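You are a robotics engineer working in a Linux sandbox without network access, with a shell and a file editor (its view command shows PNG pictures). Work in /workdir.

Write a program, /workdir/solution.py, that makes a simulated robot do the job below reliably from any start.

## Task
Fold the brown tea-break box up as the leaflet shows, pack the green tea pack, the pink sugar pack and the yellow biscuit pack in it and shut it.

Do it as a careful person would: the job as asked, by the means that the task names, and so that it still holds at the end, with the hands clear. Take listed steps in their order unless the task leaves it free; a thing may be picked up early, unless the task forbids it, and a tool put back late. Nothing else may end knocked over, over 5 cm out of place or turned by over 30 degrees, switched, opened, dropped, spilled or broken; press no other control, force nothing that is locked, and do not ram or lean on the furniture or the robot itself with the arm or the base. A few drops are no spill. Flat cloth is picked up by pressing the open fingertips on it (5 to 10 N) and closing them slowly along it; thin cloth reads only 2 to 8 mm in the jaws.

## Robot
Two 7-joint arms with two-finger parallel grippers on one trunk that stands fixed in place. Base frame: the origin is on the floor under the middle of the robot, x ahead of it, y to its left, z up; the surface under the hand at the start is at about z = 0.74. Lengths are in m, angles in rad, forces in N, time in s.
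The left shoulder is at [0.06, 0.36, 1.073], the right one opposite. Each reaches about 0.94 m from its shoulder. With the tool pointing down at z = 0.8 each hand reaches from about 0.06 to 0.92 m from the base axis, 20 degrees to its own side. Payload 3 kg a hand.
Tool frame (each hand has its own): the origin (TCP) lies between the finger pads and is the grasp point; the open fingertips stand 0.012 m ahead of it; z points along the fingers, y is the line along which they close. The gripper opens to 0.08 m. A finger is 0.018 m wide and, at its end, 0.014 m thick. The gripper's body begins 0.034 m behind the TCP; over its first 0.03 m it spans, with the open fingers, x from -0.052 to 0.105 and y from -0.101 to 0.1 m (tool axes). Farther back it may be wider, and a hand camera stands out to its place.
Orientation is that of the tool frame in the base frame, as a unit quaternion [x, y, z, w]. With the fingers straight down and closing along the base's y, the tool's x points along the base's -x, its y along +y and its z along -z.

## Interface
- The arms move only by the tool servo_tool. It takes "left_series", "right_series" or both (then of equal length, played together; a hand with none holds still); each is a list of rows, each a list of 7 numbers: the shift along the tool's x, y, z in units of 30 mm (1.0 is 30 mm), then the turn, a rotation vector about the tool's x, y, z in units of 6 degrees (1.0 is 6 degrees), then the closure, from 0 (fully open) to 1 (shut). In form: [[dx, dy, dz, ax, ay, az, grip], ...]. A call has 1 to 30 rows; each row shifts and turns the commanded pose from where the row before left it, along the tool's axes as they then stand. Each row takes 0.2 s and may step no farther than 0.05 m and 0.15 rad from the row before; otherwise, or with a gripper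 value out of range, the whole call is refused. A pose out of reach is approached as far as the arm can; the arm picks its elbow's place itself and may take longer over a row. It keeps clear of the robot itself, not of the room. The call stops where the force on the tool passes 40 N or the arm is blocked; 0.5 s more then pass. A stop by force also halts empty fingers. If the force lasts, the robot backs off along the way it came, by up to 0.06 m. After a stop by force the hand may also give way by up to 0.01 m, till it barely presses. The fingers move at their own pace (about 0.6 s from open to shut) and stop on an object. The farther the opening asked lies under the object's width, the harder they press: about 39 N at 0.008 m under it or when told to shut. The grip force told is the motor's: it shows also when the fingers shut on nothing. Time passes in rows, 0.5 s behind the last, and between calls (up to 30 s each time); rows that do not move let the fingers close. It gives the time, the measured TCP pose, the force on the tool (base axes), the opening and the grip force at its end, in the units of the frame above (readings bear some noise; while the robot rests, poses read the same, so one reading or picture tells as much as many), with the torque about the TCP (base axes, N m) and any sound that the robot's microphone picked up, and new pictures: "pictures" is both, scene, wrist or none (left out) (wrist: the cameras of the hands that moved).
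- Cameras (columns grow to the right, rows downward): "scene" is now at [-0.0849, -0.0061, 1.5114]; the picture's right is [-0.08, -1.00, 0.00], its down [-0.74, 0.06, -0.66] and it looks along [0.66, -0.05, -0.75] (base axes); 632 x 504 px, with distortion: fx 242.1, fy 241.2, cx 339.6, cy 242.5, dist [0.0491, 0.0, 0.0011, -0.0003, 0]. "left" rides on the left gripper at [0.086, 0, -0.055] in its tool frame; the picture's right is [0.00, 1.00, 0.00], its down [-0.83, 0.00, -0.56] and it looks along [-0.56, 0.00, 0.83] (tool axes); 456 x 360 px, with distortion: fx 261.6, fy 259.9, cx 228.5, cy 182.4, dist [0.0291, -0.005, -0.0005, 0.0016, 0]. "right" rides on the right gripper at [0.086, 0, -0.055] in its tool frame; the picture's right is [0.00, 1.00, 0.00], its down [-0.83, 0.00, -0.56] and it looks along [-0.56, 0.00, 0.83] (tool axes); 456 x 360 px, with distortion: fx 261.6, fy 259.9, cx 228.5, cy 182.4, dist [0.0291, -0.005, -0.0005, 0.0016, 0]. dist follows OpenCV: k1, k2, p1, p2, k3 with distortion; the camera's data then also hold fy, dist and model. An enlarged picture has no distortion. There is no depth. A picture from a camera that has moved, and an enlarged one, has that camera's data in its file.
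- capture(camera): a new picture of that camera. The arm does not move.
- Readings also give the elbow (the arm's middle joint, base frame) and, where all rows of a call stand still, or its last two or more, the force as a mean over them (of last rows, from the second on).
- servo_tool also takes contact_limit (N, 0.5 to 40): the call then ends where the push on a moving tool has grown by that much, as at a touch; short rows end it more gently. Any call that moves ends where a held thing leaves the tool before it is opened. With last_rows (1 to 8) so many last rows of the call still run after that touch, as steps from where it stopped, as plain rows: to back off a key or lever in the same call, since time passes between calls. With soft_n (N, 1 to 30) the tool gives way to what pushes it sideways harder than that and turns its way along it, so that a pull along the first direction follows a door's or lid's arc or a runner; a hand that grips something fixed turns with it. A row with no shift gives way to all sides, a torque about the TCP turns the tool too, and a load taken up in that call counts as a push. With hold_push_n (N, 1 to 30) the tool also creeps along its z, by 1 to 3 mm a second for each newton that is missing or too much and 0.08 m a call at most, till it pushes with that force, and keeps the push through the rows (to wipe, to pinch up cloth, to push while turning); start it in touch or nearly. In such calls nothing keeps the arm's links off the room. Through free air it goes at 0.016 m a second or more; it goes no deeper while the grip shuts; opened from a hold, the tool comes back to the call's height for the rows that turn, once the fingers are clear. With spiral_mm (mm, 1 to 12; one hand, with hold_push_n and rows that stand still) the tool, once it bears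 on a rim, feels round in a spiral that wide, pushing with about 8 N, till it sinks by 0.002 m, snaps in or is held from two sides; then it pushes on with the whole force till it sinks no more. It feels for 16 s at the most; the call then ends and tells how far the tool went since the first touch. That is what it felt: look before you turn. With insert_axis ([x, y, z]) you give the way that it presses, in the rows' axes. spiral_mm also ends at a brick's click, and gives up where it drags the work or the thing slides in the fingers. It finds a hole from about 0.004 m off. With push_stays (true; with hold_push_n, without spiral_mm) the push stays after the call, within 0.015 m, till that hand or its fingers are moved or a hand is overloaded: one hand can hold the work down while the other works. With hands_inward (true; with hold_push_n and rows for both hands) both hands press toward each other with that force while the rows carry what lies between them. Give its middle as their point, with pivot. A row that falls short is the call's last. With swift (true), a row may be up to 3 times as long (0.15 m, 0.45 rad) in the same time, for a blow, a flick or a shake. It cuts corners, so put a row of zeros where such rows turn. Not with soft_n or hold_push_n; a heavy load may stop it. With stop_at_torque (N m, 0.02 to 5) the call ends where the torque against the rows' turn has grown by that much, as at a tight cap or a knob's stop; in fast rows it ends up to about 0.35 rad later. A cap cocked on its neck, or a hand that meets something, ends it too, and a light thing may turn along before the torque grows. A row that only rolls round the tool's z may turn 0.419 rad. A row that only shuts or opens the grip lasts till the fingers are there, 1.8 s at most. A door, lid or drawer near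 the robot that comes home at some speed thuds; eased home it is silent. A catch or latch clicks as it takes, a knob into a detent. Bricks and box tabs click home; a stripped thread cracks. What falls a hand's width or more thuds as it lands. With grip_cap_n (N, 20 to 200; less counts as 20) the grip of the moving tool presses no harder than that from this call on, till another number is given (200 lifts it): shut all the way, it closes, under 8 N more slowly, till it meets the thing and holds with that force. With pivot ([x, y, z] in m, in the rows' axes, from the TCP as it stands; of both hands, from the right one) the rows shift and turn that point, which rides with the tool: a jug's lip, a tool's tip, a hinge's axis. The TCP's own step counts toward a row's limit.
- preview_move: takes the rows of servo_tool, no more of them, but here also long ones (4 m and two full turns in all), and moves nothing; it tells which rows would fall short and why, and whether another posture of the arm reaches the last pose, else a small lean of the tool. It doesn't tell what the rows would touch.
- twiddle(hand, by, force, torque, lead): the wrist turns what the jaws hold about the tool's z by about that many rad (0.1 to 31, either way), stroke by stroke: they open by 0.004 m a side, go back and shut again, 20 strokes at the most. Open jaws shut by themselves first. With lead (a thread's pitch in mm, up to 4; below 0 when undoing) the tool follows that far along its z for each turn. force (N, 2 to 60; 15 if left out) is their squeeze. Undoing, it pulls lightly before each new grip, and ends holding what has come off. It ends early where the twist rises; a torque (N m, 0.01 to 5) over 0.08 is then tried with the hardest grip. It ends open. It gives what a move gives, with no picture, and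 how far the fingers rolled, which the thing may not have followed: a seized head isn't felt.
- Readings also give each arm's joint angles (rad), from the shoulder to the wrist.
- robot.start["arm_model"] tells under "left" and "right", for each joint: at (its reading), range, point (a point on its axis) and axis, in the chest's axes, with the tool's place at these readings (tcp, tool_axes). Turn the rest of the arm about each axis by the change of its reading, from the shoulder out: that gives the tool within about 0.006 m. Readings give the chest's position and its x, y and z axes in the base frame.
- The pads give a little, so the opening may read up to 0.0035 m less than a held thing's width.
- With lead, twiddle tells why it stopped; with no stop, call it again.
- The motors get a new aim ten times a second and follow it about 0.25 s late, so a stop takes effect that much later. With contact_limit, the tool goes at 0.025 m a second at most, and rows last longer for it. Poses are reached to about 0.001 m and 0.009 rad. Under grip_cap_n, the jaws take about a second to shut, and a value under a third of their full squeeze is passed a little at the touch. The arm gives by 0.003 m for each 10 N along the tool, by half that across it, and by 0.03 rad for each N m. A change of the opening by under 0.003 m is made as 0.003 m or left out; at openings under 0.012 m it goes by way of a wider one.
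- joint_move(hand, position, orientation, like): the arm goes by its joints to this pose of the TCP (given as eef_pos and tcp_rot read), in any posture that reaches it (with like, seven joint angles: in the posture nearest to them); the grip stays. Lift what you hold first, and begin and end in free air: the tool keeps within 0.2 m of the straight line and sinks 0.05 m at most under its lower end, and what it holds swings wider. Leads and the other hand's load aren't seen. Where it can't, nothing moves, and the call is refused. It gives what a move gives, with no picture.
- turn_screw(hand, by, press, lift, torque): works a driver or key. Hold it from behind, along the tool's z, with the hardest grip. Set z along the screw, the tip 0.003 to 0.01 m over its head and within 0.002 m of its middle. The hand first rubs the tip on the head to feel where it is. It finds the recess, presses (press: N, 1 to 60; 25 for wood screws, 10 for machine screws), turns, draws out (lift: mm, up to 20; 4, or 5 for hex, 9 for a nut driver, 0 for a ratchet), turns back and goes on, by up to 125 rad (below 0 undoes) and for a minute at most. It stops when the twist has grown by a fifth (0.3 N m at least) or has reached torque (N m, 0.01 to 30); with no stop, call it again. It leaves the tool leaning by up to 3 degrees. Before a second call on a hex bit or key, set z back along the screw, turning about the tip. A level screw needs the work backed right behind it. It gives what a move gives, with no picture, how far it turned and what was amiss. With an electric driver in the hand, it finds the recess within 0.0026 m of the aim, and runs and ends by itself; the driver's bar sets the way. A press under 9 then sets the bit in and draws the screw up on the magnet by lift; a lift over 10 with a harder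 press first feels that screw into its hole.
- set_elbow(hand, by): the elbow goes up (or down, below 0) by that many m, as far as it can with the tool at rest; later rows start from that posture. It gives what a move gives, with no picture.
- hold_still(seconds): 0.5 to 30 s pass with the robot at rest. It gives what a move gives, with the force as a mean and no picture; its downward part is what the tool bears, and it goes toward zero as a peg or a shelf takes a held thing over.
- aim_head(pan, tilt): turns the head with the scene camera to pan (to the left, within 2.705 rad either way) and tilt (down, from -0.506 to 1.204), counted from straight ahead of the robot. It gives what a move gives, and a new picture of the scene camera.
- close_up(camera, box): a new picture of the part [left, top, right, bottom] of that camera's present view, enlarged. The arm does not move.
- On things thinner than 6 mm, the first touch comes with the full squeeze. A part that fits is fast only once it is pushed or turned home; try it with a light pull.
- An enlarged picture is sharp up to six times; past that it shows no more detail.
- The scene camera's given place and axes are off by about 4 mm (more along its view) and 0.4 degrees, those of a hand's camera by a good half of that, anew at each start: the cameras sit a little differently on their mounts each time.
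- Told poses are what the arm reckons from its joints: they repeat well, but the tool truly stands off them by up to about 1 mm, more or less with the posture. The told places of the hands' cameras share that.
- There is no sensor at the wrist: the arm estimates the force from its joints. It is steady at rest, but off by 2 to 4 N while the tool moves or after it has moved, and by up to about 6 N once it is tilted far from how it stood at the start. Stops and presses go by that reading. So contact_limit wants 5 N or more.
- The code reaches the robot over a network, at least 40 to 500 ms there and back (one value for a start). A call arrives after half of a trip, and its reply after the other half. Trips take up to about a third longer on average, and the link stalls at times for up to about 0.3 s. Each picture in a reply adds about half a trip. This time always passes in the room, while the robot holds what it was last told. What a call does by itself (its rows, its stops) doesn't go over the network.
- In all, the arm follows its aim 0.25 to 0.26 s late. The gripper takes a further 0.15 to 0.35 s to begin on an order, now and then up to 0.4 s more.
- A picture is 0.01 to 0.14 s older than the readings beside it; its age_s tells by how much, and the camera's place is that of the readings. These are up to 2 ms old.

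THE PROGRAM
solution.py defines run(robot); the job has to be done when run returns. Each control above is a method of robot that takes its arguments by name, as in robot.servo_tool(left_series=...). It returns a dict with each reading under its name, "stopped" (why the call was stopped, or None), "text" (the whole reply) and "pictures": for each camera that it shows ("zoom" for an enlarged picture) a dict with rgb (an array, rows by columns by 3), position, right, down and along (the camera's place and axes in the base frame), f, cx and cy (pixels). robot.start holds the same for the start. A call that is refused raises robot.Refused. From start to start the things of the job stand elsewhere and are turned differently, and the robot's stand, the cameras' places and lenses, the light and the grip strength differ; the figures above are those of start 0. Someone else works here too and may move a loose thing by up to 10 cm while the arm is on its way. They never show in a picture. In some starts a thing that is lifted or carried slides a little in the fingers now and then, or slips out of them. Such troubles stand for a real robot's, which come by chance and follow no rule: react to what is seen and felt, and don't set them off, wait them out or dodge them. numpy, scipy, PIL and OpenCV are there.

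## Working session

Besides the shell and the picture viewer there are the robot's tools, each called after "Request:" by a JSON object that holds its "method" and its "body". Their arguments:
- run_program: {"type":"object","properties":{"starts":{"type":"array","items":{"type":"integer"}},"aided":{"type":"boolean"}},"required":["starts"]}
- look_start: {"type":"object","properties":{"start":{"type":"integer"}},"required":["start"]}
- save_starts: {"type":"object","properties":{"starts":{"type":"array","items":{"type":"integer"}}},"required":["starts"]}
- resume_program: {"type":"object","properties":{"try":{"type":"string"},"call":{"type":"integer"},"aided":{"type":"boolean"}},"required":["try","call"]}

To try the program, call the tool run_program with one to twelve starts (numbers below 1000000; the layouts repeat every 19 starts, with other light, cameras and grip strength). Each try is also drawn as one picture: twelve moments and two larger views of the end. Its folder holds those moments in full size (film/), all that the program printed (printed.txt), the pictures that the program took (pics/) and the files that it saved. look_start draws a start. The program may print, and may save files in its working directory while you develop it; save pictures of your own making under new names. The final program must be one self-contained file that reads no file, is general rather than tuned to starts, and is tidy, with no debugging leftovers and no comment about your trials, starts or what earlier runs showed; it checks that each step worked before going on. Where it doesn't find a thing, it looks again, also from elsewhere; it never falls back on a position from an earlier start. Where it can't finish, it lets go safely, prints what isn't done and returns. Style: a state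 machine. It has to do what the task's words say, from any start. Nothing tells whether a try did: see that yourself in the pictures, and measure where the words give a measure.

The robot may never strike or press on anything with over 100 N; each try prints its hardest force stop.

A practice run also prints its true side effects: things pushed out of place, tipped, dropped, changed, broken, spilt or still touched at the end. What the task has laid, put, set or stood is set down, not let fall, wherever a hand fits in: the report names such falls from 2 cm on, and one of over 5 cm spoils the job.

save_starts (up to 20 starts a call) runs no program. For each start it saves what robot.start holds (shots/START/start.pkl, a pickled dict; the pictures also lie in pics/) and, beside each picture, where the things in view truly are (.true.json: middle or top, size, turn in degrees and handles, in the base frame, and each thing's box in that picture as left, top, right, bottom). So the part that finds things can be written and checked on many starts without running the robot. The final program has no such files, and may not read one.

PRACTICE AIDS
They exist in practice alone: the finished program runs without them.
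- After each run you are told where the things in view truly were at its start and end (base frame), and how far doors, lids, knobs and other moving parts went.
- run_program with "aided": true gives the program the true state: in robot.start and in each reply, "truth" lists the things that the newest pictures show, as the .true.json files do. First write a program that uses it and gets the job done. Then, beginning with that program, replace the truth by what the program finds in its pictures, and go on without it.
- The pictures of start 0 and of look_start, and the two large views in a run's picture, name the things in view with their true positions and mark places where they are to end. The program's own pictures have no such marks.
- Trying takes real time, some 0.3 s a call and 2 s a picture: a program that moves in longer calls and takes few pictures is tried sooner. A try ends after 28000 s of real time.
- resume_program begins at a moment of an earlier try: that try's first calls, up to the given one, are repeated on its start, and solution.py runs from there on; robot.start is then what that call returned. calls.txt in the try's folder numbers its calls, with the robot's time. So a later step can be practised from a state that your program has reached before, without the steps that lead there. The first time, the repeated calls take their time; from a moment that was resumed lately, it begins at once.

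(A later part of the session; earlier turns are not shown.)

Request:
{"method": "run_program", "body": {"starts": [138,139,140,141,142,143,144,145,146,147,148,150]}}

```text
start 138: the program ran to its end; ended at 838 s after 456 calls; force stops 0; side effects: none; picture: runs/103_start138/film.png
truly, at the start (base frame, m): brown tea-break box middle [0.421, -0.01, 0.741], turned -57.0 degrees; green tea pack middle [0.688, 0.282, 0.749], turned 126.0 degrees; brown tea-break box inside top [0.425, -0.007, 0.743], turned -57.0 degrees; pink sugar pack middle [0.599, -0.285, 0.748], turned 155.0 degrees; yellow biscuit pack middle [0.361, -0.294, 0.749], turned -59.0 degrees; brown tea-break box left lid wing middle [0.51, 0.185, 0.741], turned to 0.0 degrees (shut 90.0, open 0.0); brown tea-break box lid middle [0.572, 0.088, 0.741], turned to -0.0 degrees (shut 90.0, open 0.0); brown tea-break box tuck flap middle [0.644, 0.134, 0.741], turned to -0.0 degrees (shut 90.0, open 0.0); brown tea-break box right inner wall middle [0.532, -0.181, 0.741], turned to 0.0 degrees (shut 90.0, open 0.0); brown tea-break box back wall middle [0.497, 0.04, 0.741], turned to -0.0 degrees (shut 90.0, open 0.0); brown tea-break box left back ear middle [0.428, 0.145, 0.741], turned to 0.0 degrees (shut 90.0, open 0.0); brown tea-break box right wall top middle [0.514, -0.152, 0.741], turned to 0.0 degrees (shut 90.0, open 0.0); brown tea-break box right lid wing middle [0.635, -0.009, 0.741], turned to 0.0 degrees (shut 90.0, open 0.0); brown tea-break box right front ear middle [0.415, -0.164, 0.741], turned to -0.0 degrees (shut 90.0, open 0.0); brown tea-break box right outer wall middle [0.495, -0.123, 0.741], turned to -0.0 degrees (shut 90.0, open 0.0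); brown tea-break box left outer wall middle [0.348, 0.104, 0.741], turned to -0.0 degrees (shut 90.0, open 0.0)
truly, at the end (base frame, m): brown tea-break box middle [0.525, 0.001, 0.741], turned -90.0 degrees; thumb nut middle [0.525, 0.47, 0.747], turned -90.0 degrees; cup sign middle [0.616, 0.465, 0.795], turned -90.0 degrees; thumb nut middle [0.525, 0.55, 0.747], turned -90.0 degrees; strainer middle [0.615, 0.565, 0.752], turned -90.0 degrees; brown tea-break box left wall top middle [0.525, 0.101, 0.805], turned to 81.0 degrees (shut 90.0, open 0.0); brown tea-break box right wall top middle [0.525, -0.1, 0.805], turned to 84.7 degrees (shut 90.0, open 0.0); drain bottle middle [0.715, 0.565, 0.8], turned -90.0 degrees; brown tea-break box left front ear middle [0.492, 0.101, 0.772], turned to 89.5 degrees (shut 90.0, open 0.0); brown tea-break box left outer wall middle [0.525, 0.104, 0.773], turned to 89.6 degrees (shut 90.0, open 0.0); brown tea-break box right outer wall middle [0.525, -0.103, 0.773], turned to 89.6 degrees (shut 90.0, open 0.0); brown tea-break box left inner wall middle [0.525, 0.097, 0.775], turned to 98.3 degrees (shut 90.0, open 0.0); brown tea-break box right inner wall middle [0.525, -0.096, 0.774], turned to 94.6 degrees (shut 90.0, open 0.0); brown tea-break box left lid wing middle [0.526, 0.093, 0.779], turned to 89.1 degrees (shut 90.0, open 0.0); brown tea-break box right lid wing middle [0.526, -0.092, 0.779], turned to 89.1 degrees (shut 90.0, open 0.0); brown tea-break box lid middle [0.526, 0.001, 0.802], turned to 91.3 degrees (shut 90.0, open 0.0)
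truly, parts that move: brown tea-break box left lid wing turns from 90 (shut) to 0 (open) degrees: 0 at the start, 0 to 143.9 on the way, 89.1 at the end; brown tea-break box lid turns from 90 (shut) to 0 (open) degrees: -0 at the start, -26.4 to 91.3 on the way, 91.3 at the end; brown tea-break box tuck flap turns from 90 (shut) to 0 (open) degrees: -0 at the start, -1.3 to 119 on the way, 88.3 at the end; brown tea-break box right inner wall turns from 90 (shut) to 0 (open) degrees: 0 at the start, 0 to 106.4 on the way, 94.6 at the end; brown tea-break box back wall turns from 90 (shut) to 0 (open) degrees: -0 at the start, -0 to 161 on the way, 91 at the end; brown tea-break box left back ear turns from 90 (shut) to 0 (open) degrees: 0 at the start, -74.2 to 150.5 on the way, 89.5 at the end; brown tea-break box right wall top turns from 90 (shut) to 0 (open) degrees: 0 at the start, 0 to 99.3 on the way, 84.7 at the end; brown tea-break box right lid wing turns from 90 (shut) to 0 (open) degrees: 0 at the start, 0 to 142.9 on the way, 89.1 at the end
Trying to lay the three packs in the box: the yellow pack slipped out of the fingers.
The box is folded, packed and shut.

start 139: the program ran to its end; ended at 832 s after 424 calls; force stops 0; side effects: none; picture: runs/103_start139/film.png
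truly, at the start (base frame, m): brown tea-break box middle [0.394, -0.004, 0.741], turned -85.0 degrees; green tea pack middle [0.71, 0.245, 0.749], turned -83.0 degrees; brown tea-break box inside top [0.398, -0.004, 0.743], turned -85.0 degrees; pink sugar pack middle [0.711, -0.276, 0.748], turned 158.0 degrees; yellow biscuit pack middle [0.508, -0.4, 0.749], turned 91.0 degrees; brown tea-break box left lid wing middle [0.563, 0.126, 0.741], turned to 0.0 degrees (shut 90.0, open 0.0); brown tea-break box right inner wall middle [0.412, -0.208, 0.741], turned to 0.0 degrees (shut 90.0, open 0.0); box leaflet middle [0.866, 0.053, 0.873], turned -93.0 degrees; brown tea-break box right wall top middle [0.409, -0.174, 0.741], turned to 0.0 degrees (shut 90.0, open 0.0); brown tea-break box tuck flap middle [0.657, 0.019, 0.741], turned to -0.0 degrees (shut 90.0, open 0.0); brown tea-break box right outer wall middle [0.405, -0.139, 0.741], turned to -0.0 degrees (shut 90.0, open 0.0); brown tea-break box right back ear middle [0.494, -0.122, 0.741], turned to 0.0 degrees (shut 90.0, open 0.0); brown tea-break box left back ear middle [0.471, 0.129, 0.741], turned to 0.0 degrees (shut 90.0, open 0.0); brown tea-break box lid middle [0.572, 0.011, 0.741], turned to -0.0 degrees (shut 90.0, open 0.0); brown tea-break box right lid wing middle [0.583, -0.103, 0.741], turned to 0.0 degrees (shut 90.0, open 0.0); brown tea-break box right front ear middle [0.316, -0.138, 0.741], turned to -0.0 degrees (shut 90.0, open 0.0)
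truly, at the end (base frame, m): brown tea-break box middle [0.526, 0.001, 0.741], turned -90.0 degrees; thumb nut middle [0.525, 0.52, 0.747], turned -90.0 degrees; cup sign middle [0.616, 0.515, 0.795], turned -90.0 degrees; thumb nut middle [0.525, 0.6, 0.747], turned -90.0 degrees; brown tea-break box left wall top middle [0.526, 0.101, 0.805], turned to 82.0 degrees (shut 90.0, open 0.0); brown tea-break box right wall top middle [0.525, -0.099, 0.805], turned to 81.0 degrees (shut 90.0, open 0.0); strainer middle [0.615, 0.615, 0.752], turned -90.0 degrees; brown tea-break box left outer wall middle [0.526, 0.105, 0.773], turned to 89.6 degrees (shut 90.0, open 0.0); brown tea-break box right outer wall middle [0.525, -0.102, 0.773], turned to 89.6 degrees (shut 90.0, open 0.0); brown tea-break box left inner wall middle [0.526, 0.098, 0.774], turned to 97.3 degrees (shut 90.0, open 0.0); brown tea-break box left lid wing middle [0.527, 0.094, 0.779], turned to 89.1 degrees (shut 90.0, open 0.0); brown tea-break box right inner wall middle [0.525, -0.095, 0.775], turned to 98.2 degrees (shut 90.0, open 0.0); brown tea-break box right lid wing middle [0.526, -0.091, 0.779], turned to 89.1 degrees (shut 90.0, open 0.0); drain bottle middle [0.715, 0.615, 0.8], turned -90.0 degrees; brown tea-break box lid middle [0.526, 0.001, 0.802], turned to 91.5 degrees (shut 90.0, open 0.0); brown tea-break box front wall middle [0.466, 0.001, 0.773], turned to 89.4 degrees (shut 90.0, open 0.0)
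truly, parts that move: brown tea-break box left lid wing turns from 90 (shut) to 0 (open) degrees: 0 at the start, 0 to 141.2 on the way, 89.1 at the end; brown tea-break box right inner wall turns from 90 (shut) to 0 (open) degrees: 0 at the start, 0 to 110.4 on the way, 98.2 at the end; brown tea-break box right wall top turns from 90 (shut) to 0 (open) degrees: 0 at the start, 0 to 98.4 on the way, 81 at the end; brown tea-break box tuck flap turns from 90 (shut) to 0 (open) degrees: -0 at the start, -0.8 to 117.8 on the way, 88.1 at the end; brown tea-break box right outer wall turns from 90 (shut) to 0 (open) degrees: -0 at the start, -1.2 to 90.3 on the way, 89.6 at the end; brown tea-break box right back ear turns from 90 (shut) to 0 (open) degrees: 0 at the start, -68.6 to 148 on the way, 89.5 at the end; brown tea-break box left back ear turns from 90 (shut) to 0 (open) degrees: 0 at the start, -68.6 to 147.2 on the way, 89.5 at the end; brown tea-break box lid turns from 90 (shut) to 0 (open) degrees: -0 at the start, -26.6 to 91.5 on the way, 91.5 at the end
The box is folded, packed and shut.

start 140: the program ran to its end; ended at 912 s after 503 calls; force stops 2, the hardest at 40 N; side effects: none; picture: runs/103_start140/film.png
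truly, at the start (base frame, m): brown tea-break box middle [0.403, -0.091, 0.741], turned -91.0 degrees; green tea pack middle [0.505, 0.258, 0.749], turned 9.0 degrees; brown tea-break box inside top [0.407, -0.091, 0.743], turned -91.0 degrees; pink sugar pack middle [0.535, -0.33, 0.748], turned -87.0 degrees; yellow biscuit pack middle [0.377, -0.51, 0.749], turned -22.0 degrees; brown tea-break box left back ear middle [0.494, 0.034, 0.741], turned to 0.0 degrees (shut 90.0, open 0.0); brown tea-break box left lid wing middle [0.585, 0.022, 0.741], turned to 0.0 degrees (shut 90.0, open 0.0); brown tea-break box left inner wall middle [0.406, 0.113, 0.741], turned to 0.0 degrees (shut 90.0, open 0.0); brown tea-break box left wall top middle [0.405, 0.079, 0.741], turned to 0.0 degrees (shut 90.0, open 0.0); brown tea-break box left outer wall middle [0.405, 0.044, 0.741], turned to -0.0 degrees (shut 90.0, open 0.0); brown tea-break box back wall middle [0.494, -0.092, 0.741], turned to -0.0 degrees (shut 90.0, open 0.0); brown tea-break box lid middle [0.583, -0.094, 0.741], turned to -0.0 degrees (shut 90.0, open 0.0); brown tea-break box left front ear middle [0.316, 0.036, 0.741], turned to -0.0 degrees (shut 90.0, open 0.0); brown tea-break box tuck flap middle [0.668, -0.095, 0.741], turned to -0.0 degrees (shut 90.0, open 0.0); brown tea-break box right inner wall middle [0.401, -0.295, 0.741], turned to 0.0 degrees (shut 90.0, open 0.0); box leaflet middle [0.808, -0.053, 0.873], turned -87.0 degrees
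truly, at the end (base frame, m): brown tea-break box middle [0.481, 0.0, 0.741], turned -91.0 degrees; cup sign middle [0.566, 0.415, 0.795], turned -90.0 degrees; thumb nut middle [0.475, 0.42, 0.747], turned -90.0 degrees; thumb nut middle [0.475, 0.5, 0.747], turned -90.0 degrees; strainer middle [0.565, 0.515, 0.752], turned -90.0 degrees; drain funnel middle [0.665, 0.415, 0.778], turned -90.0 degrees; drain bottle middle [0.665, 0.515, 0.8], turned -90.0 degrees; brown tea-break box right wall top middle [0.48, -0.101, 0.805], turned to 83.2 degrees (shut 90.0, open 0.0); brown tea-break box left wall top middle [0.483, 0.1, 0.805], turned to 83.5 degrees (shut 90.0, open 0.0); brown tea-break box right outer wall middle [0.48, -0.104, 0.773], turned to 89.5 degrees (shut 90.0, open 0.0); brown tea-break box left outer wall middle [0.483, 0.103, 0.773], turned to 89.6 degrees (shut 90.0, open 0.0); brown tea-break box left front ear middle [0.449, 0.1, 0.772], turned to 89.5 degrees (shut 90.0, open 0.0); brown tea-break box right front ear middle [0.447, -0.1, 0.772], turned to 89.5 degrees (shut 90.0, open 0.0); brown tea-break box right inner wall middle [0.48, -0.097, 0.774], turned to 96.1 degrees (shut 90.0, open 0.0); brown tea-break box left inner wall middle [0.483, 0.096, 0.774], turned to 95.8 degrees (shut 90.0, open 0.0); brown tea-break box right lid wing middle [0.48, -0.093, 0.779], turned to 89.1 degrees (shut 90.0, open 0.0)
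truly, parts that move: brown tea-break box left back ear turns from 90 (shut) to 0 (open) degrees: 0 at the start, -70.9 to 146.9 on the way, 89.5 at the end; brown tea-break box left lid wing turns from 90 (shut) to 0 (open) degrees: 0 at the start, 0 to 143 on the way, 89.1 at the end; brown tea-break box left inner wall turns from 90 (shut) to 0 (open) degrees: 0 at the start, -0.1 to 108.7 on the way, 95.8 at the end; brown tea-break box left wall top turns from 90 (shut) to 0 (open) degrees: 0 at the start, -0.8 to 98 on the way, 83.5 at the end; brown tea-break box left outer wall turns from 90 (shut) to 0 (open) degrees: -0 at the start, -1.6 to 90.4 on the way, 89.6 at the end; brown tea-break box back wall turns from 90 (shut) to 0 (open) degrees: -0 at the start, -0 to 160 on the way, 91.1 at the end; brown tea-break box lid turns from 90 (shut) to 0 (open) degrees: -0 at the start, -26.3 to 91.2 on the way, 91.2 at the end; brown tea-break box left front ear turns from 90 (shut) to 0 (open) degrees: -0 at the start, -0 to 155.2 on the way, 89.5 at the end
Trying to fold the back wall up: stopped in row 2 (left hand): the force on the tool passed its limit at 40 N (the readings are from after the stop); the commanded pose is now the measured one.
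Trying to fold the four ears in: an ear at the left does not stay in.
Trying to fold the lid's wings and tuck flap: stopped in row 5 (left hand): the force on the tool passed its limit at 40 N (the readings are from after the stop); the commanded pose is now the measured one.
Trying to shut the lid: the lid does not stay shut.
The box is folded, packed and shut.

start 141: the program ran to its end; ended at 526 s after 315 calls; force stops 4, the hardest at 40 N; side effects: none; picture: runs/103_start141/film.png
truly, at the start (base frame, m): brown tea-break box middle [0.397, -0.17, 0.741], turned -88.0 degrees; green tea pack middle [0.555, 0.179, 0.749], turned -20.0 degrees; brown tea-break box inside top [0.401, -0.17, 0.743], turned -88.0 degrees; pink sugar pack middle [0.61, -0.404, 0.748], turned -106.0 degrees; yellow biscuit pack middle [0.432, -0.49, 0.749], turned -113.0 degrees; brown tea-break box right inner wall middle [0.404, -0.374, 0.741], turned to 0.0 degrees (shut 90.0, open 0.0); brown tea-break box left lid wing middle [0.572, -0.048, 0.741], turned to 0.0 degrees (shut 90.0, open 0.0); brown tea-break box right wall top middle [0.403, -0.34, 0.741], turned to 0.0 degrees (shut 90.0, open 0.0); brown tea-break box left back ear middle [0.481, -0.04, 0.741], turned to 0.0 degrees (shut 90.0, open 0.0); brown tea-break box right outer wall middle [0.402, -0.305, 0.741], turned to -0.0 degrees (shut 90.0, open 0.0); brown tea-break box right back ear middle [0.491, -0.292, 0.741], turned to 0.0 degrees (shut 90.0, open 0.0); brown tea-break box left inner wall middle [0.389, 0.034, 0.741], turned to 0.0 degrees (shut 90.0, open 0.0); brown tea-break box left wall top middle [0.39, 0.0, 0.741], turned to 0.0 degrees (shut 90.0, open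 0.0); brown tea-break box left outer wall middle [0.391, -0.035, 0.741], turned to -0.0 degrees (shut 90.0, open 0.0); brown tea-break box lid middle [0.576, -0.163, 0.741], turned to -0.0 degrees (shut 90.0, open 0.0); brown tea-break box right front ear middle [0.312, -0.299, 0.741], turned to -0.0 degrees (shut 90.0, open 0.0)
truly, at the end (base frame, m): brown tea-break box middle [0.532, 0.001, 0.741], turned -90.0 degrees; green tea pack middle [0.677, 0.197, 0.749], turned -30.0 degrees; brown tea-break box inside top [0.536, 0.001, 0.743], turned -90.0 degrees; pink sugar pack middle [0.536, 0.049, 0.751], turned -180.0 degrees; yellow biscuit pack middle [0.493, -0.553, 0.749], turned -117.0 degrees; thumb nut middle [0.525, 0.42, 0.747], turned -90.0 degrees; cup sign middle [0.616, 0.415, 0.795], turned -90.0 degrees; thumb nut middle [0.525, 0.5, 0.747], turned -90.0 degrees; strainer middle [0.615, 0.515, 0.752], turned -90.0 degrees; drain funnel middle [0.715, 0.415, 0.778], turned -90.0 degrees; brown tea-break box left lid wing middle [0.591, 0.116, 0.863], turned to 1.2 degrees (shut 90.0, open 0.0); brown tea-break box right lid wing middle [0.592, -0.115, 0.863], turned to 0.8 degrees (shut 90.0, open 0.0); brown tea-break box left wall top middle [0.531, 0.101, 0.805], turned to 81.8 degrees (shut 90.0, open 0.0); brown tea-break box right wall top middle [0.532, -0.1, 0.805], turned to 82.6 degrees (shut 90.0, open 0.0); brown tea-break box right front ear middle [0.499, -0.1, 0.772], turned to 89.5 degrees (shut 90.0, open 0.0); brown tea-break box left outer wall middle [0.531, 0.104, 0.773], turned to 89.6 degrees (shut 90.0, open 0.0)
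truly, parts that move: brown tea-break box right inner wall turns from 90 (shut) to 0 (open) degrees: 0 at the start, -0.1 to 111.5 on the way, 96.7 at the end; brown tea-break box left lid wing turns from 90 (shut) to 0 (open) degrees: 0 at the start, 0 to 8.3 on the way, 1.2 at the end; brown tea-break box right wall top turns from 90 (shut) to 0 (open) degrees: 0 at the start, -0.2 to 98.1 on the way, 82.6 at the end; brown tea-break box left back ear turns from 90 (shut) to 0 (open) degrees: 0 at the start, -74.9 to 146.8 on the way, 89.5 at the end; brown tea-break box right outer wall turns from 90 (shut) to 0 (open) degrees: -0 at the start, -1.7 to 90.4 on the way, 89.6 at the end; brown tea-break box right back ear turns from 90 (shut) to 0 (open) degrees: 0 at the start, -74.9 to 145.5 on the way, 89.5 at the end; brown tea-break box left inner wall turns from 90 (shut) to 0 (open) degrees: 0 at the start, -0.2 to 109.7 on the way, 97.5 at the end; brown tea-break box left wall top turns from 90 (shut) to 0 (open) degrees: 0 at the start, -0.7 to 99 on the way, 81.8 at the end
Trying to lay the three packs in the box: the fingers came down on the yellow pack.
Trying to lay the three packs in the box: stopped in row 9 (right hand): the force on the tool passed its limit at 40 N (the readings are from after the stop); the commanded pose is now the measured one.
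Trying to lay the three packs in the box: stopped in row 9 (right hand): the force on the tool passed its limit at 40 N (the readings are from after the stop); the commanded pose is now the measured one.
Trying to lay the three packs in the box: stopped in row 9 (right hand): the force on the tool passed its limit at 40 N (the readings are from after the stop); the commanded pose is now the measured one.
Trying to lay the three packs in the box: stopped in row 9 (right hand): the force on the tool passed its limit at 40 N (the readings are from after the stop); the commanded pose is now the measured one.
Not done: lay the three packs in the box; fold the lid's wings and tuck flap; shut the lid

start 142: the program ran to its end; ended at 820 s after 423 calls; force stops 0; side effects: none; picture: runs/103_start142/film.png
truly, at the start (base frame, m): brown tea-break box middle [0.465, 0.035, 0.741], turned -118.0 degrees; green tea pack middle [0.514, 0.337, 0.749], turned 45.0 degrees; brown tea-break box inside top [0.468, 0.033, 0.743], turned -118.0 degrees; pink sugar pack middle [0.681, -0.283, 0.748], turned 160.0 degrees; yellow biscuit pack middle [0.434, -0.363, 0.749], turned 32.0 degrees; brown tea-break box left inner wall middle [0.562, 0.215, 0.741], turned to 0.0 degrees (shut 90.0, open 0.0); brown tea-break box left wall top middle [0.546, 0.184, 0.741], turned to 0.0 degrees (shut 90.0, open 0.0); brown tea-break box left back ear middle [0.603, 0.104, 0.741], turned to 0.0 degrees (shut 90.0, open 0.0); brown tea-break box left outer wall middle [0.529, 0.154, 0.741], turned to -0.0 degrees (shut 90.0, open 0.0); brown tea-break box left lid wing middle [0.678, 0.051, 0.741], turned to 0.0 degrees (shut 90.0, open 0.0); brown tea-break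 box left front ear middle [0.446, 0.188, 0.741], turned to -0.0 degrees (shut 90.0, open 0.0); brown tea-break box right lid wing middle [0.569, -0.152, 0.741], turned to 0.0 degrees (shut 90.0, open 0.0); brown tea-break box back wall middle [0.545, -0.008, 0.741], turned to -0.0 degrees (shut 90.0, open 0.0); brown tea-break box lid middle [0.623, -0.05, 0.741], turned to -0.0 degrees (shut 90.0, open 0.0); brown tea-break box right back ear middle [0.483, -0.118, 0.741], turned to 0.0 degrees (shut 90.0, open 0.0); brown tea-break box front wall middle [0.385, 0.078, 0.741], turned to 0.0 degrees (shut 90.0, open 0.0)
truly, at the end (base frame, m): brown tea-break box middle [0.526, 0.0, 0.741], turned -90.0 degrees; thumb nut middle [0.575, 0.52, 0.747], turned -90.0 degrees; cup sign middle [0.666, 0.515, 0.795], turned -90.0 degrees; thumb nut middle [0.575, 0.6, 0.747], turned -90.0 degrees; brown tea-break box left wall top middle [0.526, 0.1, 0.805], turned to 81.7 degrees (shut 90.0, open 0.0); brown tea-break box right wall top middle [0.527, -0.1, 0.805], turned to 82.0 degrees (shut 90.0, open 0.0); brown tea-break box left front ear middle [0.493, 0.1, 0.772], turned to 89.5 degrees (shut 90.0, open 0.0); brown tea-break box left outer wall middle [0.526, 0.104, 0.773], turned to 89.6 degrees (shut 90.0, open 0.0); brown tea-break box right outer wall middle [0.527, -0.104, 0.773], turned to 89.6 degrees (shut 90.0, open 0.0); brown tea-break box left inner wall middle [0.526, 0.096, 0.774], turned to 97.6 degrees (shut 90.0, open 0.0); brown tea-break box right inner wall middle [0.527, -0.096, 0.774], turned to 97.3 degrees (shut 90.0, open 0.0); brown tea-break box left lid wing middle [0.527, 0.092, 0.779], turned to 89.1 degrees (shut 90.0, open 0.0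); brown tea-break box right lid wing middle [0.527, -0.092, 0.779], turned to 89.1 degrees (shut 90.0, open 0.0); strainer middle [0.665, 0.615, 0.752], turned -90.0 degrees; brown tea-break box lid middle [0.527, 0.0, 0.802], turned to 91.3 degrees (shut 90.0, open 0.0)
truly, parts that move: brown tea-break box left inner wall turns from 90 (shut) to 0 (open) degrees: 0 at the start, -0.2 to 109.6 on the way, 97.6 at the end; brown tea-break box left wall top turns from 90 (shut) to 0 (open) degrees: 0 at the start, -0.6 to 98.3 on the way, 81.7 at the end; brown tea-break box left back ear turns from 90 (shut) to 0 (open) degrees: 0 at the start, -71.6 to 144.1 on the way, 89.5 at the end; brown tea-break box left outer wall turns from 90 (shut) to 0 (open) degrees: -0 at the start, -1.6 to 90.4 on the way, 89.6 at the end; brown tea-break box left lid wing turns from 90 (shut) to 0 (open) degrees: 0 at the start, 0 to 141.5 on the way, 89.1 at the end; brown tea-break box left front ear turns from 90 (shut) to 0 (open) degrees: -0 at the start, -0 to 152.1 on the way, 89.5 at the end; brown tea-break box right lid wing turns from 90 (shut) to 0 (open) degrees: 0 at the start, 0 to 143.9 on the way, 89.1 at the end; brown tea-break box back wall turns from 90 (shut) to 0 (open) degrees: -0 at the start, -0 to 160.2 on the way, 91 at the end
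The box is folded, packed and shut.

start 143: the program ran to its end; ended at 764 s after 416 calls; force stops 0; side effects: none; picture: runs/103_start143/film.png
truly, at the start (base frame, m): brown tea-break box middle [0.559, -0.005, 0.741], turned -91.0 degrees; green tea pack middle [0.782, 0.238, 0.749], turned -105.0 degrees; brown tea-break box inside top [0.563, -0.005, 0.743], turned -91.0 degrees; pink sugar pack middle [0.757, -0.319, 0.748], turned -133.0 degrees; yellow biscuit pack middle [0.626, -0.339, 0.749], turned -69.0 degrees; brown tea-break box right inner wall middle [0.554, -0.209, 0.741], turned to 0.0 degrees (shut 90.0, open 0.0); brown tea-break box left wall top middle [0.563, 0.165, 0.741], turned to 0.0 degrees (shut 90.0, open 0.0); brown tea-break box left inner wall middle [0.564, 0.199, 0.741], turned to 0.0 degrees (shut 90.0, open 0.0); brown tea-break box left outer wall middle [0.562, 0.13, 0.741], turned to -0.0 degrees (shut 90.0, open 0.0); brown tea-break box left front ear middle [0.473, 0.124, 0.741], turned to -0.0 degrees (shut 90.0, open 0.0); brown tea-break box right wall top middle [0.554, -0.175, 0.741], turned to 0.0 degrees (shut 90.0, open 0.0); brown tea-break box left back ear middle [0.651, 0.119, 0.741], turned to 0.0 degrees (shut 90.0, open 0.0); brown tea-break box right outer wall middle [0.555, -0.14, 0.741], turned to -0.0 degrees (shut 90.0, open 0.0); brown tea-break box right front ear middle [0.466, -0.129, 0.741], turned to -0.0 degrees (shut 90.0, open 0.0); brown tea-break box right back ear middle [0.645, -0.133, 0.741], turned to 0.0 degrees (shut 90.0, open 0.0); brown tea-break box front wall middle [0.468, -0.002, 0.741], turned to 0.0 degrees (shut 90.0, open 0.0)
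truly, at the end (base frame, m): brown tea-break box middle [0.526, 0.0, 0.741], turned -90.0 degrees; thumb nut middle [0.675, 0.52, 0.747], turned -90.0 degrees; brown tea-break box left wall top middle [0.527, 0.1, 0.805], turned to 83.7 degrees (shut 90.0, open 0.0); brown tea-break box right wall top middle [0.525, -0.101, 0.805], turned to 83.1 degrees (shut 90.0, open 0.0); brown tea-break box left outer wall middle [0.527, 0.103, 0.773], turned to 89.6 degrees (shut 90.0, open 0.0); brown tea-break box right outer wall middle [0.525, -0.104, 0.773], turned to 89.6 degrees (shut 90.0, open 0.0); brown tea-break box left inner wall middle [0.527, 0.096, 0.774], turned to 95.6 degrees (shut 90.0, open 0.0); brown tea-break box right inner wall middle [0.525, -0.097, 0.774], turned to 96.2 degrees (shut 90.0, open 0.0); brown tea-break box left lid wing middle [0.528, 0.092, 0.779], turned to 89.1 degrees (shut 90.0, open 0.0); brown tea-break box right lid wing middle [0.526, -0.093, 0.779], turned to 89.1 degrees (shut 90.0, open 0.0); thumb nut middle [0.675, 0.6, 0.747], turned -90.0 degrees; brown tea-break box lid middle [0.527, 0.0, 0.802], turned to 91.5 degrees (shut 90.0, open 0.0)
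truly, parts that move: brown tea-break box right inner wall turns from 90 (shut) to 0 (open) degrees: 0 at the start, 0 to 107.1 on the way, 96.2 at the end; brown tea-break box left wall top turns from 90 (shut) to 0 (open) degrees: 0 at the start, -0.6 to 98 on the way, 83.7 at the end; brown tea-break box left inner wall turns from 90 (shut) to 0 (open) degrees: 0 at the start, -0.1 to 109.7 on the way, 95.6 at the end; brown tea-break box left outer wall turns from 90 (shut) to 0 (open) degrees: -0 at the start, -1.2 to 90.4 on the way, 89.6 at the end; brown tea-break box left front ear turns from 90 (shut) to 0 (open) degrees: -0 at the start, -0 to 155.1 on the way, 89.5 at the end; brown tea-break box right wall top turns from 90 (shut) to 0 (open) degrees: 0 at the start, 0 to 99.1 on the way, 83.1 at the end; brown tea-break box left back ear turns from 90 (shut) to 0 (open) degrees: 0 at the start, -66.9 to 140.8 on the way, 89.5 at the end; brown tea-break box right outer wall turns from 90 (shut) to 0 (open) degrees: -0 at the start, -1.5 to 90.4 on the way, 89.6 at the end
Trying to fold the lid's wings and tuck flap: stopped in row 10 (right hand): the held thing left the tool; the commanded pose is now the measured one.
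The box is folded, packed and shut.

start 144: the program ran to its end; ended at 754 s after 425 calls; force stops 0; side effects: none; picture: runs/103_start144/film.png
truly, at the start (base frame, m): brown tea-break box middle [0.51, -0.074, 0.741], turned -72.0 degrees; green tea pack middle [0.558, 0.268, 0.749], turned -17.0 degrees; brown tea-break box inside top [0.514, -0.072, 0.743], turned -72.0 degrees; pink sugar pack middle [0.596, -0.395, 0.748], turned -33.0 degrees; yellow biscuit pack middle [0.424, -0.356, 0.749], turned -88.0 degrees; brown tea-break box left outer wall middle [0.469, 0.055, 0.741], turned to -0.0 degrees (shut 90.0, open 0.0); brown tea-break box left wall top middle [0.458, 0.088, 0.741], turned to 0.0 degrees (shut 90.0, open 0.0); brown tea-break box right front ear middle [0.464, -0.221, 0.741], turned to -0.0 degrees (shut 90.0, open 0.0); brown tea-break box left back ear middle [0.556, 0.074, 0.741], turned to 0.0 degrees (shut 90.0, open 0.0); brown tea-break box left inner wall middle [0.448, 0.121, 0.741], turned to 0.0 degrees (shut 90.0, open 0.0); brown tea-break box left front ear middle [0.387, 0.019, 0.741], turned to -0.0 degrees (shut 90.0, open 0.0); brown tea-break box right inner wall middle [0.572, -0.268, 0.741], turned to 0.0 degrees (shut 90.0, open 0.0); brown tea-break box right wall top middle [0.562, -0.235, 0.741], turned to 0.0 degrees (shut 90.0, open 0.0); brown tea-break box back wall middle [0.596, -0.046, 0.741], turned to -0.0 degrees (shut 90.0, open 0.0); brown tea-break box right outer wall middle [0.551, -0.202, 0.741], turned to -0.0 degrees (shut 90.0, open 0.0); brown tea-break box front wall middle [0.424, -0.101, 0.741], turned to 0.0 degrees (shut 90.0, open 0.0)
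truly, at the end (base frame, m): brown tea-break box middle [0.525, 0.0, 0.741], turned -90.0 degrees; thumb nut middle [0.575, 0.52, 0.747], turned -90.0 degrees; cup sign middle [0.666, 0.515, 0.795], turned -90.0 degrees; thumb nut middle [0.575, 0.6, 0.747], turned -90.0 degrees; brown tea-break box right wall top middle [0.524, -0.1, 0.805], turned to 81.8 degrees (shut 90.0, open 0.0); brown tea-break box left wall top middle [0.526, 0.1, 0.805], turned to 82.8 degrees (shut 90.0, open 0.0); brown tea-break box right outer wall middle [0.524, -0.104, 0.773], turned to 89.6 degrees (shut 90.0, open 0.0); brown tea-break box left outer wall middle [0.526, 0.103, 0.773], turned to 89.6 degrees (shut 90.0, open 0.0); brown tea-break box right inner wall middle [0.524, -0.097, 0.774], turned to 97.5 degrees (shut 90.0, open 0.0); brown tea-break box left inner wall middle [0.526, 0.096, 0.774], turned to 96.5 degrees (shut 90.0, open 0.0); brown tea-break box right lid wing middle [0.525, -0.093, 0.779], turned to 89.1 degrees (shut 90.0, open 0.0); brown tea-break box left lid wing middle [0.527, 0.092, 0.779], turned to 89.1 degrees (shut 90.0, open 0.0); strainer middle [0.665, 0.615, 0.752], turned -90.0 degrees; brown tea-break box lid middle [0.526, 0.0, 0.802], turned to 91.5 degrees (shut 90.0, open 0.0)
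truly, parts that move: brown tea-break box left outer wall turns from 90 (shut) to 0 (open) degrees: -0 at the start, -0.9 to 90.4 on the way, 89.6 at the end; brown tea-break box left wall top turns from 90 (shut) to 0 (open) degrees: 0 at the start, -0.6 to 96.5 on the way, 82.8 at the end; brown tea-break box right front ear turns from 90 (shut) to 0 (open) degrees: -0 at the start, -0 to 150.9 on the way, 89.5 at the end; brown tea-break box left back ear turns from 90 (shut) to 0 (open) degrees: 0 at the start, -74.1 to 141.6 on the way, 89.5 at the end; brown tea-break box left inner wall turns from 90 (shut) to 0 (open) degrees: 0 at the start, -0.1 to 109.9 on the way, 96.5 at the end; brown tea-break box left front ear turns from 90 (shut) to 0 (open) degrees: -0 at the start, -0 to 153 on the way, 89.5 at the end; brown tea-break box right inner wall turns from 90 (shut) to 0 (open) degrees: 0 at the start, 0 to 110.3 on the way, 97.5 at the end; brown tea-break box right wall top turns from 90 (shut) to 0 (open) degrees: 0 at the start, 0 to 98.6 on the way, 81.8 at the end
The box is folded, packed and shut.

start 145: the program ran to its end; ended at 842 s after 438 calls; force stops 1, the hardest at 40 N; side effects: none; picture: runs/103_start145/film.png
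truly, at the start (base frame, m): brown tea-break box middle [0.427, -0.145, 0.741], turned -127.0 degrees; green tea pack middle [0.666, 0.224, 0.749], turned 97.0 degrees; brown tea-break box inside top [0.43, -0.147, 0.743], turned -127.0 degrees; pink sugar pack middle [0.526, -0.462, 0.748], turned 160.0 degrees; yellow biscuit pack middle [0.399, -0.417, 0.749], turned 112.0 degrees; box leaflet middle [0.816, -0.063, 0.873], turned -91.0 degrees; brown tea-break box left inner wall middle [0.551, 0.017, 0.741], turned to 0.0 degrees (shut 90.0, open 0.0); brown tea-break box left wall top middle [0.53, -0.01, 0.741], turned to 0.0 degrees (shut 90.0, open 0.0); brown tea-break box left back ear middle [0.574, -0.099, 0.741], turned to 0.0 degrees (shut 90.0, open 0.0); brown tea-break box left outer wall middle [0.509, -0.037, 0.741], turned to -0.0 degrees (shut 90.0, open 0.0); brown tea-break box left lid wing middle [0.64, -0.163, 0.741], turned to 0.0 degrees (shut 90.0, open 0.0); brown tea-break box right lid wing middle [0.5, -0.346, 0.741], turned to 0.0 degrees (shut 90.0, open 0.0); brown tea-break box left front ear middle [0.433, 0.01, 0.741], turned to -0.0 degrees (shut 90.0, open 0.0); brown tea-break box right back ear middle [0.421, -0.299, 0.741], turned to 0.0 degrees (shut 90.0, open 0.0); brown tea-break box back wall middle [0.499, -0.2, 0.741], turned to -0.0 degrees (shut 90.0, open 0.0); brown tea-break box lid middle [0.569, -0.254, 0.741], turned to -0.0 degrees (shut 90.0, open 0.0)
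truly, at the end (base frame, m): brown tea-break box middle [0.503, 0.0, 0.741], turned -91.0 degrees; cup sign middle [0.566, 0.465, 0.795], turned -90.0 degrees; thumb nut middle [0.475, 0.47, 0.747], turned -90.0 degrees; thumb nut middle [0.475, 0.55, 0.747], turned -90.0 degrees; drain funnel middle [0.665, 0.465, 0.778], turned -90.0 degrees; strainer middle [0.565, 0.565, 0.752], turned -90.0 degrees; drain bottle middle [0.665, 0.565, 0.8], turned -90.0 degrees; brown tea-break box right wall top middle [0.502, -0.101, 0.805], turned to 80.5 degrees (shut 90.0, open 0.0); brown tea-break box left wall top middle [0.505, 0.1, 0.805], turned to 85.7 degrees (shut 90.0, open 0.0); brown tea-break box left front ear middle [0.472, 0.1, 0.772], turned to 89.5 degrees (shut 90.0, open 0.0); brown tea-break box left outer wall middle [0.505, 0.103, 0.773], turned to 89.6 degrees (shut 90.0, open 0.0); brown tea-break box right outer wall middle [0.502, -0.104, 0.773], turned to 89.6 degrees (shut 90.0, open 0.0); brown tea-break box right inner wall middle [0.502, -0.097, 0.775], turned to 98.8 degrees (shut 90.0, open 0.0); brown tea-break box left inner wall middle [0.505, 0.096, 0.774], turned to 93.6 degrees (shut 90.0, open 0.0); brown tea-break box left lid wing middle [0.505, 0.092, 0.779], turned to 89.1 degrees (shut 90.0, open 0.0); brown tea-break box right lid wing middle [0.503, -0.093, 0.779], turned to 89.1 degrees (shut 90.0, open 0.0)
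truly, parts that move: brown tea-break box left inner wall turns from 90 (shut) to 0 (open) degrees: 0 at the start, -0.1 to 109.8 on the way, 93.6 at the end; brown tea-break box left wall top turns from 90 (shut) to 0 (open) degrees: 0 at the start, -0.6 to 98.1 on the way, 85.7 at the end; brown tea-break box left back ear turns from 90 (shut) to 0 (open) degrees: 0 at the start, -74.8 to 145.2 on the way, 89.5 at the end; brown tea-break box left outer wall turns from 90 (shut) to 0 (open) degrees: -0 at the start, -1.7 to 90.4 on the way, 89.6 at the end; brown tea-break box left lid wing turns from 90 (shut) to 0 (open) degrees: 0 at the start, 0 to 141.7 on the way, 89.1 at the end; brown tea-break box right lid wing turns from 90 (shut) to 0 (open) degrees: 0 at the start, 0 to 141.8 on the way, 89.1 at the end; brown tea-break box left front ear turns from 90 (shut) to 0 (open) degrees: -0 at the start, -0 to 151.3 on the way, 89.5 at the end; brown tea-break box right back ear turns from 90 (shut) to 0 (open) degrees: 0 at the start, -74.8 to 149.3 on the way, 89.5 at the end
Trying to lay the three packs in the box: the pink pack slipped out of the fingers.
The box is folded, packed and shut.

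start 146: the program ran to its end; ended at 709 s after 405 calls; force stops 0; side effects: none; picture: runs/103_start146/film.png
truly, at the start (base frame, m): brown tea-break box middle [0.435, 0.0, 0.741], turned -61.0 degrees; green tea pack middle [0.575, 0.346, 0.749], turned 166.0 degrees; brown tea-break box inside top [0.439, 0.002, 0.743], turned -61.0 degrees; pink sugar pack middle [0.736, -0.255, 0.748], turned -8.0 degrees; yellow biscuit pack middle [0.498, -0.413, 0.749], turned -154.0 degrees; brown tea-break box tuck flap middle [0.667, 0.127, 0.741], turned to -0.0 degrees (shut 90.0, open 0.0); brown tea-break box lid middle [0.592, 0.086, 0.741], turned to -0.0 degrees (shut 90.0, open 0.0); brown tea-break box left lid wing middle [0.538, 0.188, 0.741], turned to 0.0 degrees (shut 90.0, open 0.0); brown tea-break box right inner wall middle [0.533, -0.179, 0.741], turned to 0.0 degrees (shut 90.0, open 0.0); brown tea-break box right wall top middle [0.517, -0.149, 0.741], turned to 0.0 degrees (shut 90.0, open 0.0); box leaflet middle [0.873, 0.037, 0.873], turned -90.0 degrees; brown tea-break box back wall middle [0.515, 0.043, 0.741], turned to -0.0 degrees (shut 90.0, open 0.0); brown tea-break box left back ear middle [0.453, 0.153, 0.741], turned to 0.0 degrees (shut 90.0, open 0.0); brown tea-break box right lid wing middle [0.648, -0.015, 0.741], turned to 0.0 degrees (shut 90.0, open 0.0); brown tea-break box right front ear middle [0.417, -0.154, 0.741], turned to -0.0 degrees (shut 90.0, open 0.0); brown tea-break box right outer wall middle [0.5, -0.119, 0.741], turned to -0.0 degrees (shut 90.0, open 0.0)
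truly, at the end (base frame, m): brown tea-break box middle [0.524, 0.001, 0.741], turned -90.0 degrees; thumb nut middle [0.525, 0.52, 0.747], turned -90.0 degrees; cup sign middle [0.616, 0.515, 0.795], turned -90.0 degrees; thumb nut middle [0.525, 0.6, 0.747], turned -90.0 degrees; brown tea-break box left wall top middle [0.524, 0.102, 0.805], turned to 87.1 degrees (shut 90.0, open 0.0); brown tea-break box right wall top middle [0.524, -0.099, 0.805], turned to 83.2 degrees (shut 90.0, open 0.0); strainer middle [0.615, 0.615, 0.752], turned -90.0 degrees; brown tea-break box left outer wall middle [0.524, 0.105, 0.773], turned to 89.6 degrees (shut 90.0, open 0.0); brown tea-break box right outer wall middle [0.524, -0.102, 0.773], turned to 89.6 degrees (shut 90.0, open 0.0); brown tea-break box left inner wall middle [0.524, 0.098, 0.774], turned to 92.2 degrees (shut 90.0, open 0.0); brown tea-break box left lid wing middle [0.525, 0.094, 0.779], turned to 89.1 degrees (shut 90.0, open 0.0); brown tea-break box right inner wall middle [0.524, -0.095, 0.774], turned to 96.1 degrees (shut 90.0, open 0.0); brown tea-break box right lid wing middle [0.525, -0.091, 0.779], turned to 89.1 degrees (shut 90.0, open 0.0); drain bottle middle [0.715, 0.615, 0.8], turned -90.0 degrees; brown tea-break box lid middle [0.525, 0.001, 0.802], turned to 91.5 degrees (shut 90.0, open 0.0); brown tea-break box front wall middle [0.465, 0.001, 0.773], turned to 89.3 degrees (shut 90.0, open 0.0)
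truly, parts that move: brown tea-break box tuck flap turns from 90 (shut) to 0 (open) degrees: -0 at the start, -2.7 to 118.4 on the way, 88.1 at the end; brown tea-break box lid turns from 90 (shut) to 0 (open) degrees: -0 at the start, -26.4 to 91.5 on the way, 91.5 at the end; brown tea-break box left lid wing turns from 90 (shut) to 0 (open) degrees: 0 at the start, 0 to 139 on the way, 89.1 at the end; brown tea-break box right inner wall turns from 90 (shut) to 0 (open) degrees: 0 at the start, 0 to 100.8 on the way, 96.1 at the end; brown tea-break box right wall top turns from 90 (shut) to 0 (open) degrees: 0 at the start, 0 to 98.9 on the way, 83.2 at the end; brown tea-break box back wall turns from 90 (shut) to 0 (open) degrees: -0 at the start, -0 to 160.9 on the way, 90.8 at the end; brown tea-break box left back ear turns from 90 (shut) to 0 (open) degrees: 0 at the start, -73.7 to 143.3 on the way, 89.5 at the end; brown tea-break box right lid wing turns from 90 (shut) to 0 (open) degrees: 0 at the start, 0 to 143.9 on the way, 89.1 at the end
The box is folded, packed and shut.

start 147: the program ran to its end; ended at 757 s after 424 calls; force stops 0; side effects: none; picture: runs/103_start147/film.png
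truly, at the start (base frame, m): brown tea-break box middle [0.418, 0.055, 0.741], turned -85.0 degrees; green tea pack middle [0.668, 0.28, 0.749], turned 6.0 degrees; brown tea-break box inside top [0.422, 0.055, 0.743], turned -85.0 degrees; pink sugar pack middle [0.383, -0.297, 0.748], turned -133.0 degrees; yellow biscuit pack middle [0.415, -0.468, 0.749], turned 91.0 degrees; brown tea-break box right inner wall middle [0.436, -0.148, 0.741], turned to 0.0 degrees (shut 90.0, open 0.0); brown tea-break box left back ear middle [0.496, 0.188, 0.741], turned to 0.0 degrees (shut 90.0, open 0.0); brown tea-break box right wall top middle [0.433, -0.114, 0.741], turned to 0.0 degrees (shut 90.0, open 0.0); brown tea-break box left lid wing middle [0.588, 0.185, 0.741], turned to 0.0 degrees (shut 90.0, open 0.0); brown tea-break box left outer wall middle [0.407, 0.189, 0.741], turned to -0.0 degrees (shut 90.0, open 0.0); brown tea-break box right outer wall middle [0.43, -0.08, 0.741], turned to -0.0 degrees (shut 90.0, open 0.0); brown tea-break box left wall top middle [0.404, 0.224, 0.741], turned to 0.0 degrees (shut 90.0, open 0.0); brown tea-break box back wall middle [0.509, 0.063, 0.741], turned to -0.0 degrees (shut 90.0, open 0.0); brown tea-break box left inner wall middle [0.401, 0.258, 0.741], turned to 0.0 degrees (shut 90.0, open 0.0); brown tea-break box right back ear middle [0.518, -0.063, 0.741], turned to 0.0 degrees (shut 90.0, open 0.0); brown tea-break box lid middle [0.597, 0.07, 0.741], turned to -0.0 degrees (shut 90.0, open 0.0)
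truly, at the end (base frame, m): brown tea-break box middle [0.519, 0.001, 0.741], turned -91.0 degrees; thumb nut middle [0.525, 0.47, 0.747], turned -90.0 degrees; cup sign middle [0.616, 0.465, 0.795], turned -90.0 degrees; thumb nut middle [0.525, 0.55, 0.747], turned -90.0 degrees; strainer middle [0.615, 0.565, 0.752], turned -90.0 degrees; brown tea-break box left wall top middle [0.52, 0.101, 0.805], turned to 80.5 degrees (shut 90.0, open 0.0); brown tea-break box right wall top middle [0.518, -0.1, 0.805], turned to 80.6 degrees (shut 90.0, open 0.0); drain bottle middle [0.715, 0.565, 0.8], turned -90.0 degrees; brown tea-break box left outer wall middle [0.52, 0.104, 0.773], turned to 89.6 degrees (shut 90.0, open 0.0); brown tea-break box right outer wall middle [0.518, -0.103, 0.773], turned to 89.6 degrees (shut 90.0, open 0.0); brown tea-break box left inner wall middle [0.52, 0.097, 0.775], turned to 98.7 degrees (shut 90.0, open 0.0); brown tea-break box right inner wall middle [0.518, -0.096, 0.775], turned to 98.6 degrees (shut 90.0, open 0.0); brown tea-break box left lid wing middle [0.521, 0.093, 0.779], turned to 89.1 degrees (shut 90.0, open 0.0); brown tea-break box right lid wing middle [0.519, -0.092, 0.779], turned to 89.1 degrees (shut 90.0, open 0.0); brown tea-break box lid middle [0.52, 0.001, 0.802], turned to 91.4 degrees (shut 90.0, open 0.0); brown tea-break box front wall middle [0.46, 0.001, 0.773], turned to 89.4 degrees (shut 90.0, open 0.0)
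truly, parts that move: brown tea-break box right inner wall turns from 90 (shut) to 0 (open) degrees: 0 at the start, 0 to 109.4 on the way, 98.6 at the end; brown tea-break box left back ear turns from 90 (shut) to 0 (open) degrees: 0 at the start, -73.8 to 140.1 on the way, 89.5 at the end; brown tea-break box right wall top turns from 90 (shut) to 0 (open) degrees: 0 at the start, 0 to 99.2 on the way, 80.6 at the end; brown tea-break box left lid wing turns from 90 (shut) to 0 (open) degrees: 0 at the start, 0 to 142 on the way, 89.1 at the end; brown tea-break box left outer wall turns from 90 (shut) to 0 (open) degrees: -0 at the start, -1.7 to 90.4 on the way, 89.6 at the end; brown tea-break box right outer wall turns from 90 (shut) to 0 (open) degrees: -0 at the start, -1.5 to 90.4 on the way, 89.6 at the end; brown tea-break box left wall top turns from 90 (shut) to 0 (open) degrees: 0 at the start, -0.7 to 98.1 on the way, 80.5 at the end; brown tea-break box back wall turns from 90 (shut) to 0 (open) degrees: -0 at the start, -0 to 160.9 on the way, 90.9 at the end
The box is folded, packed and shut.

start 148: the program ran to its end; ended at 776 s after 432 calls; force stops 0; side effects: none; picture: runs/103_start148/film.png
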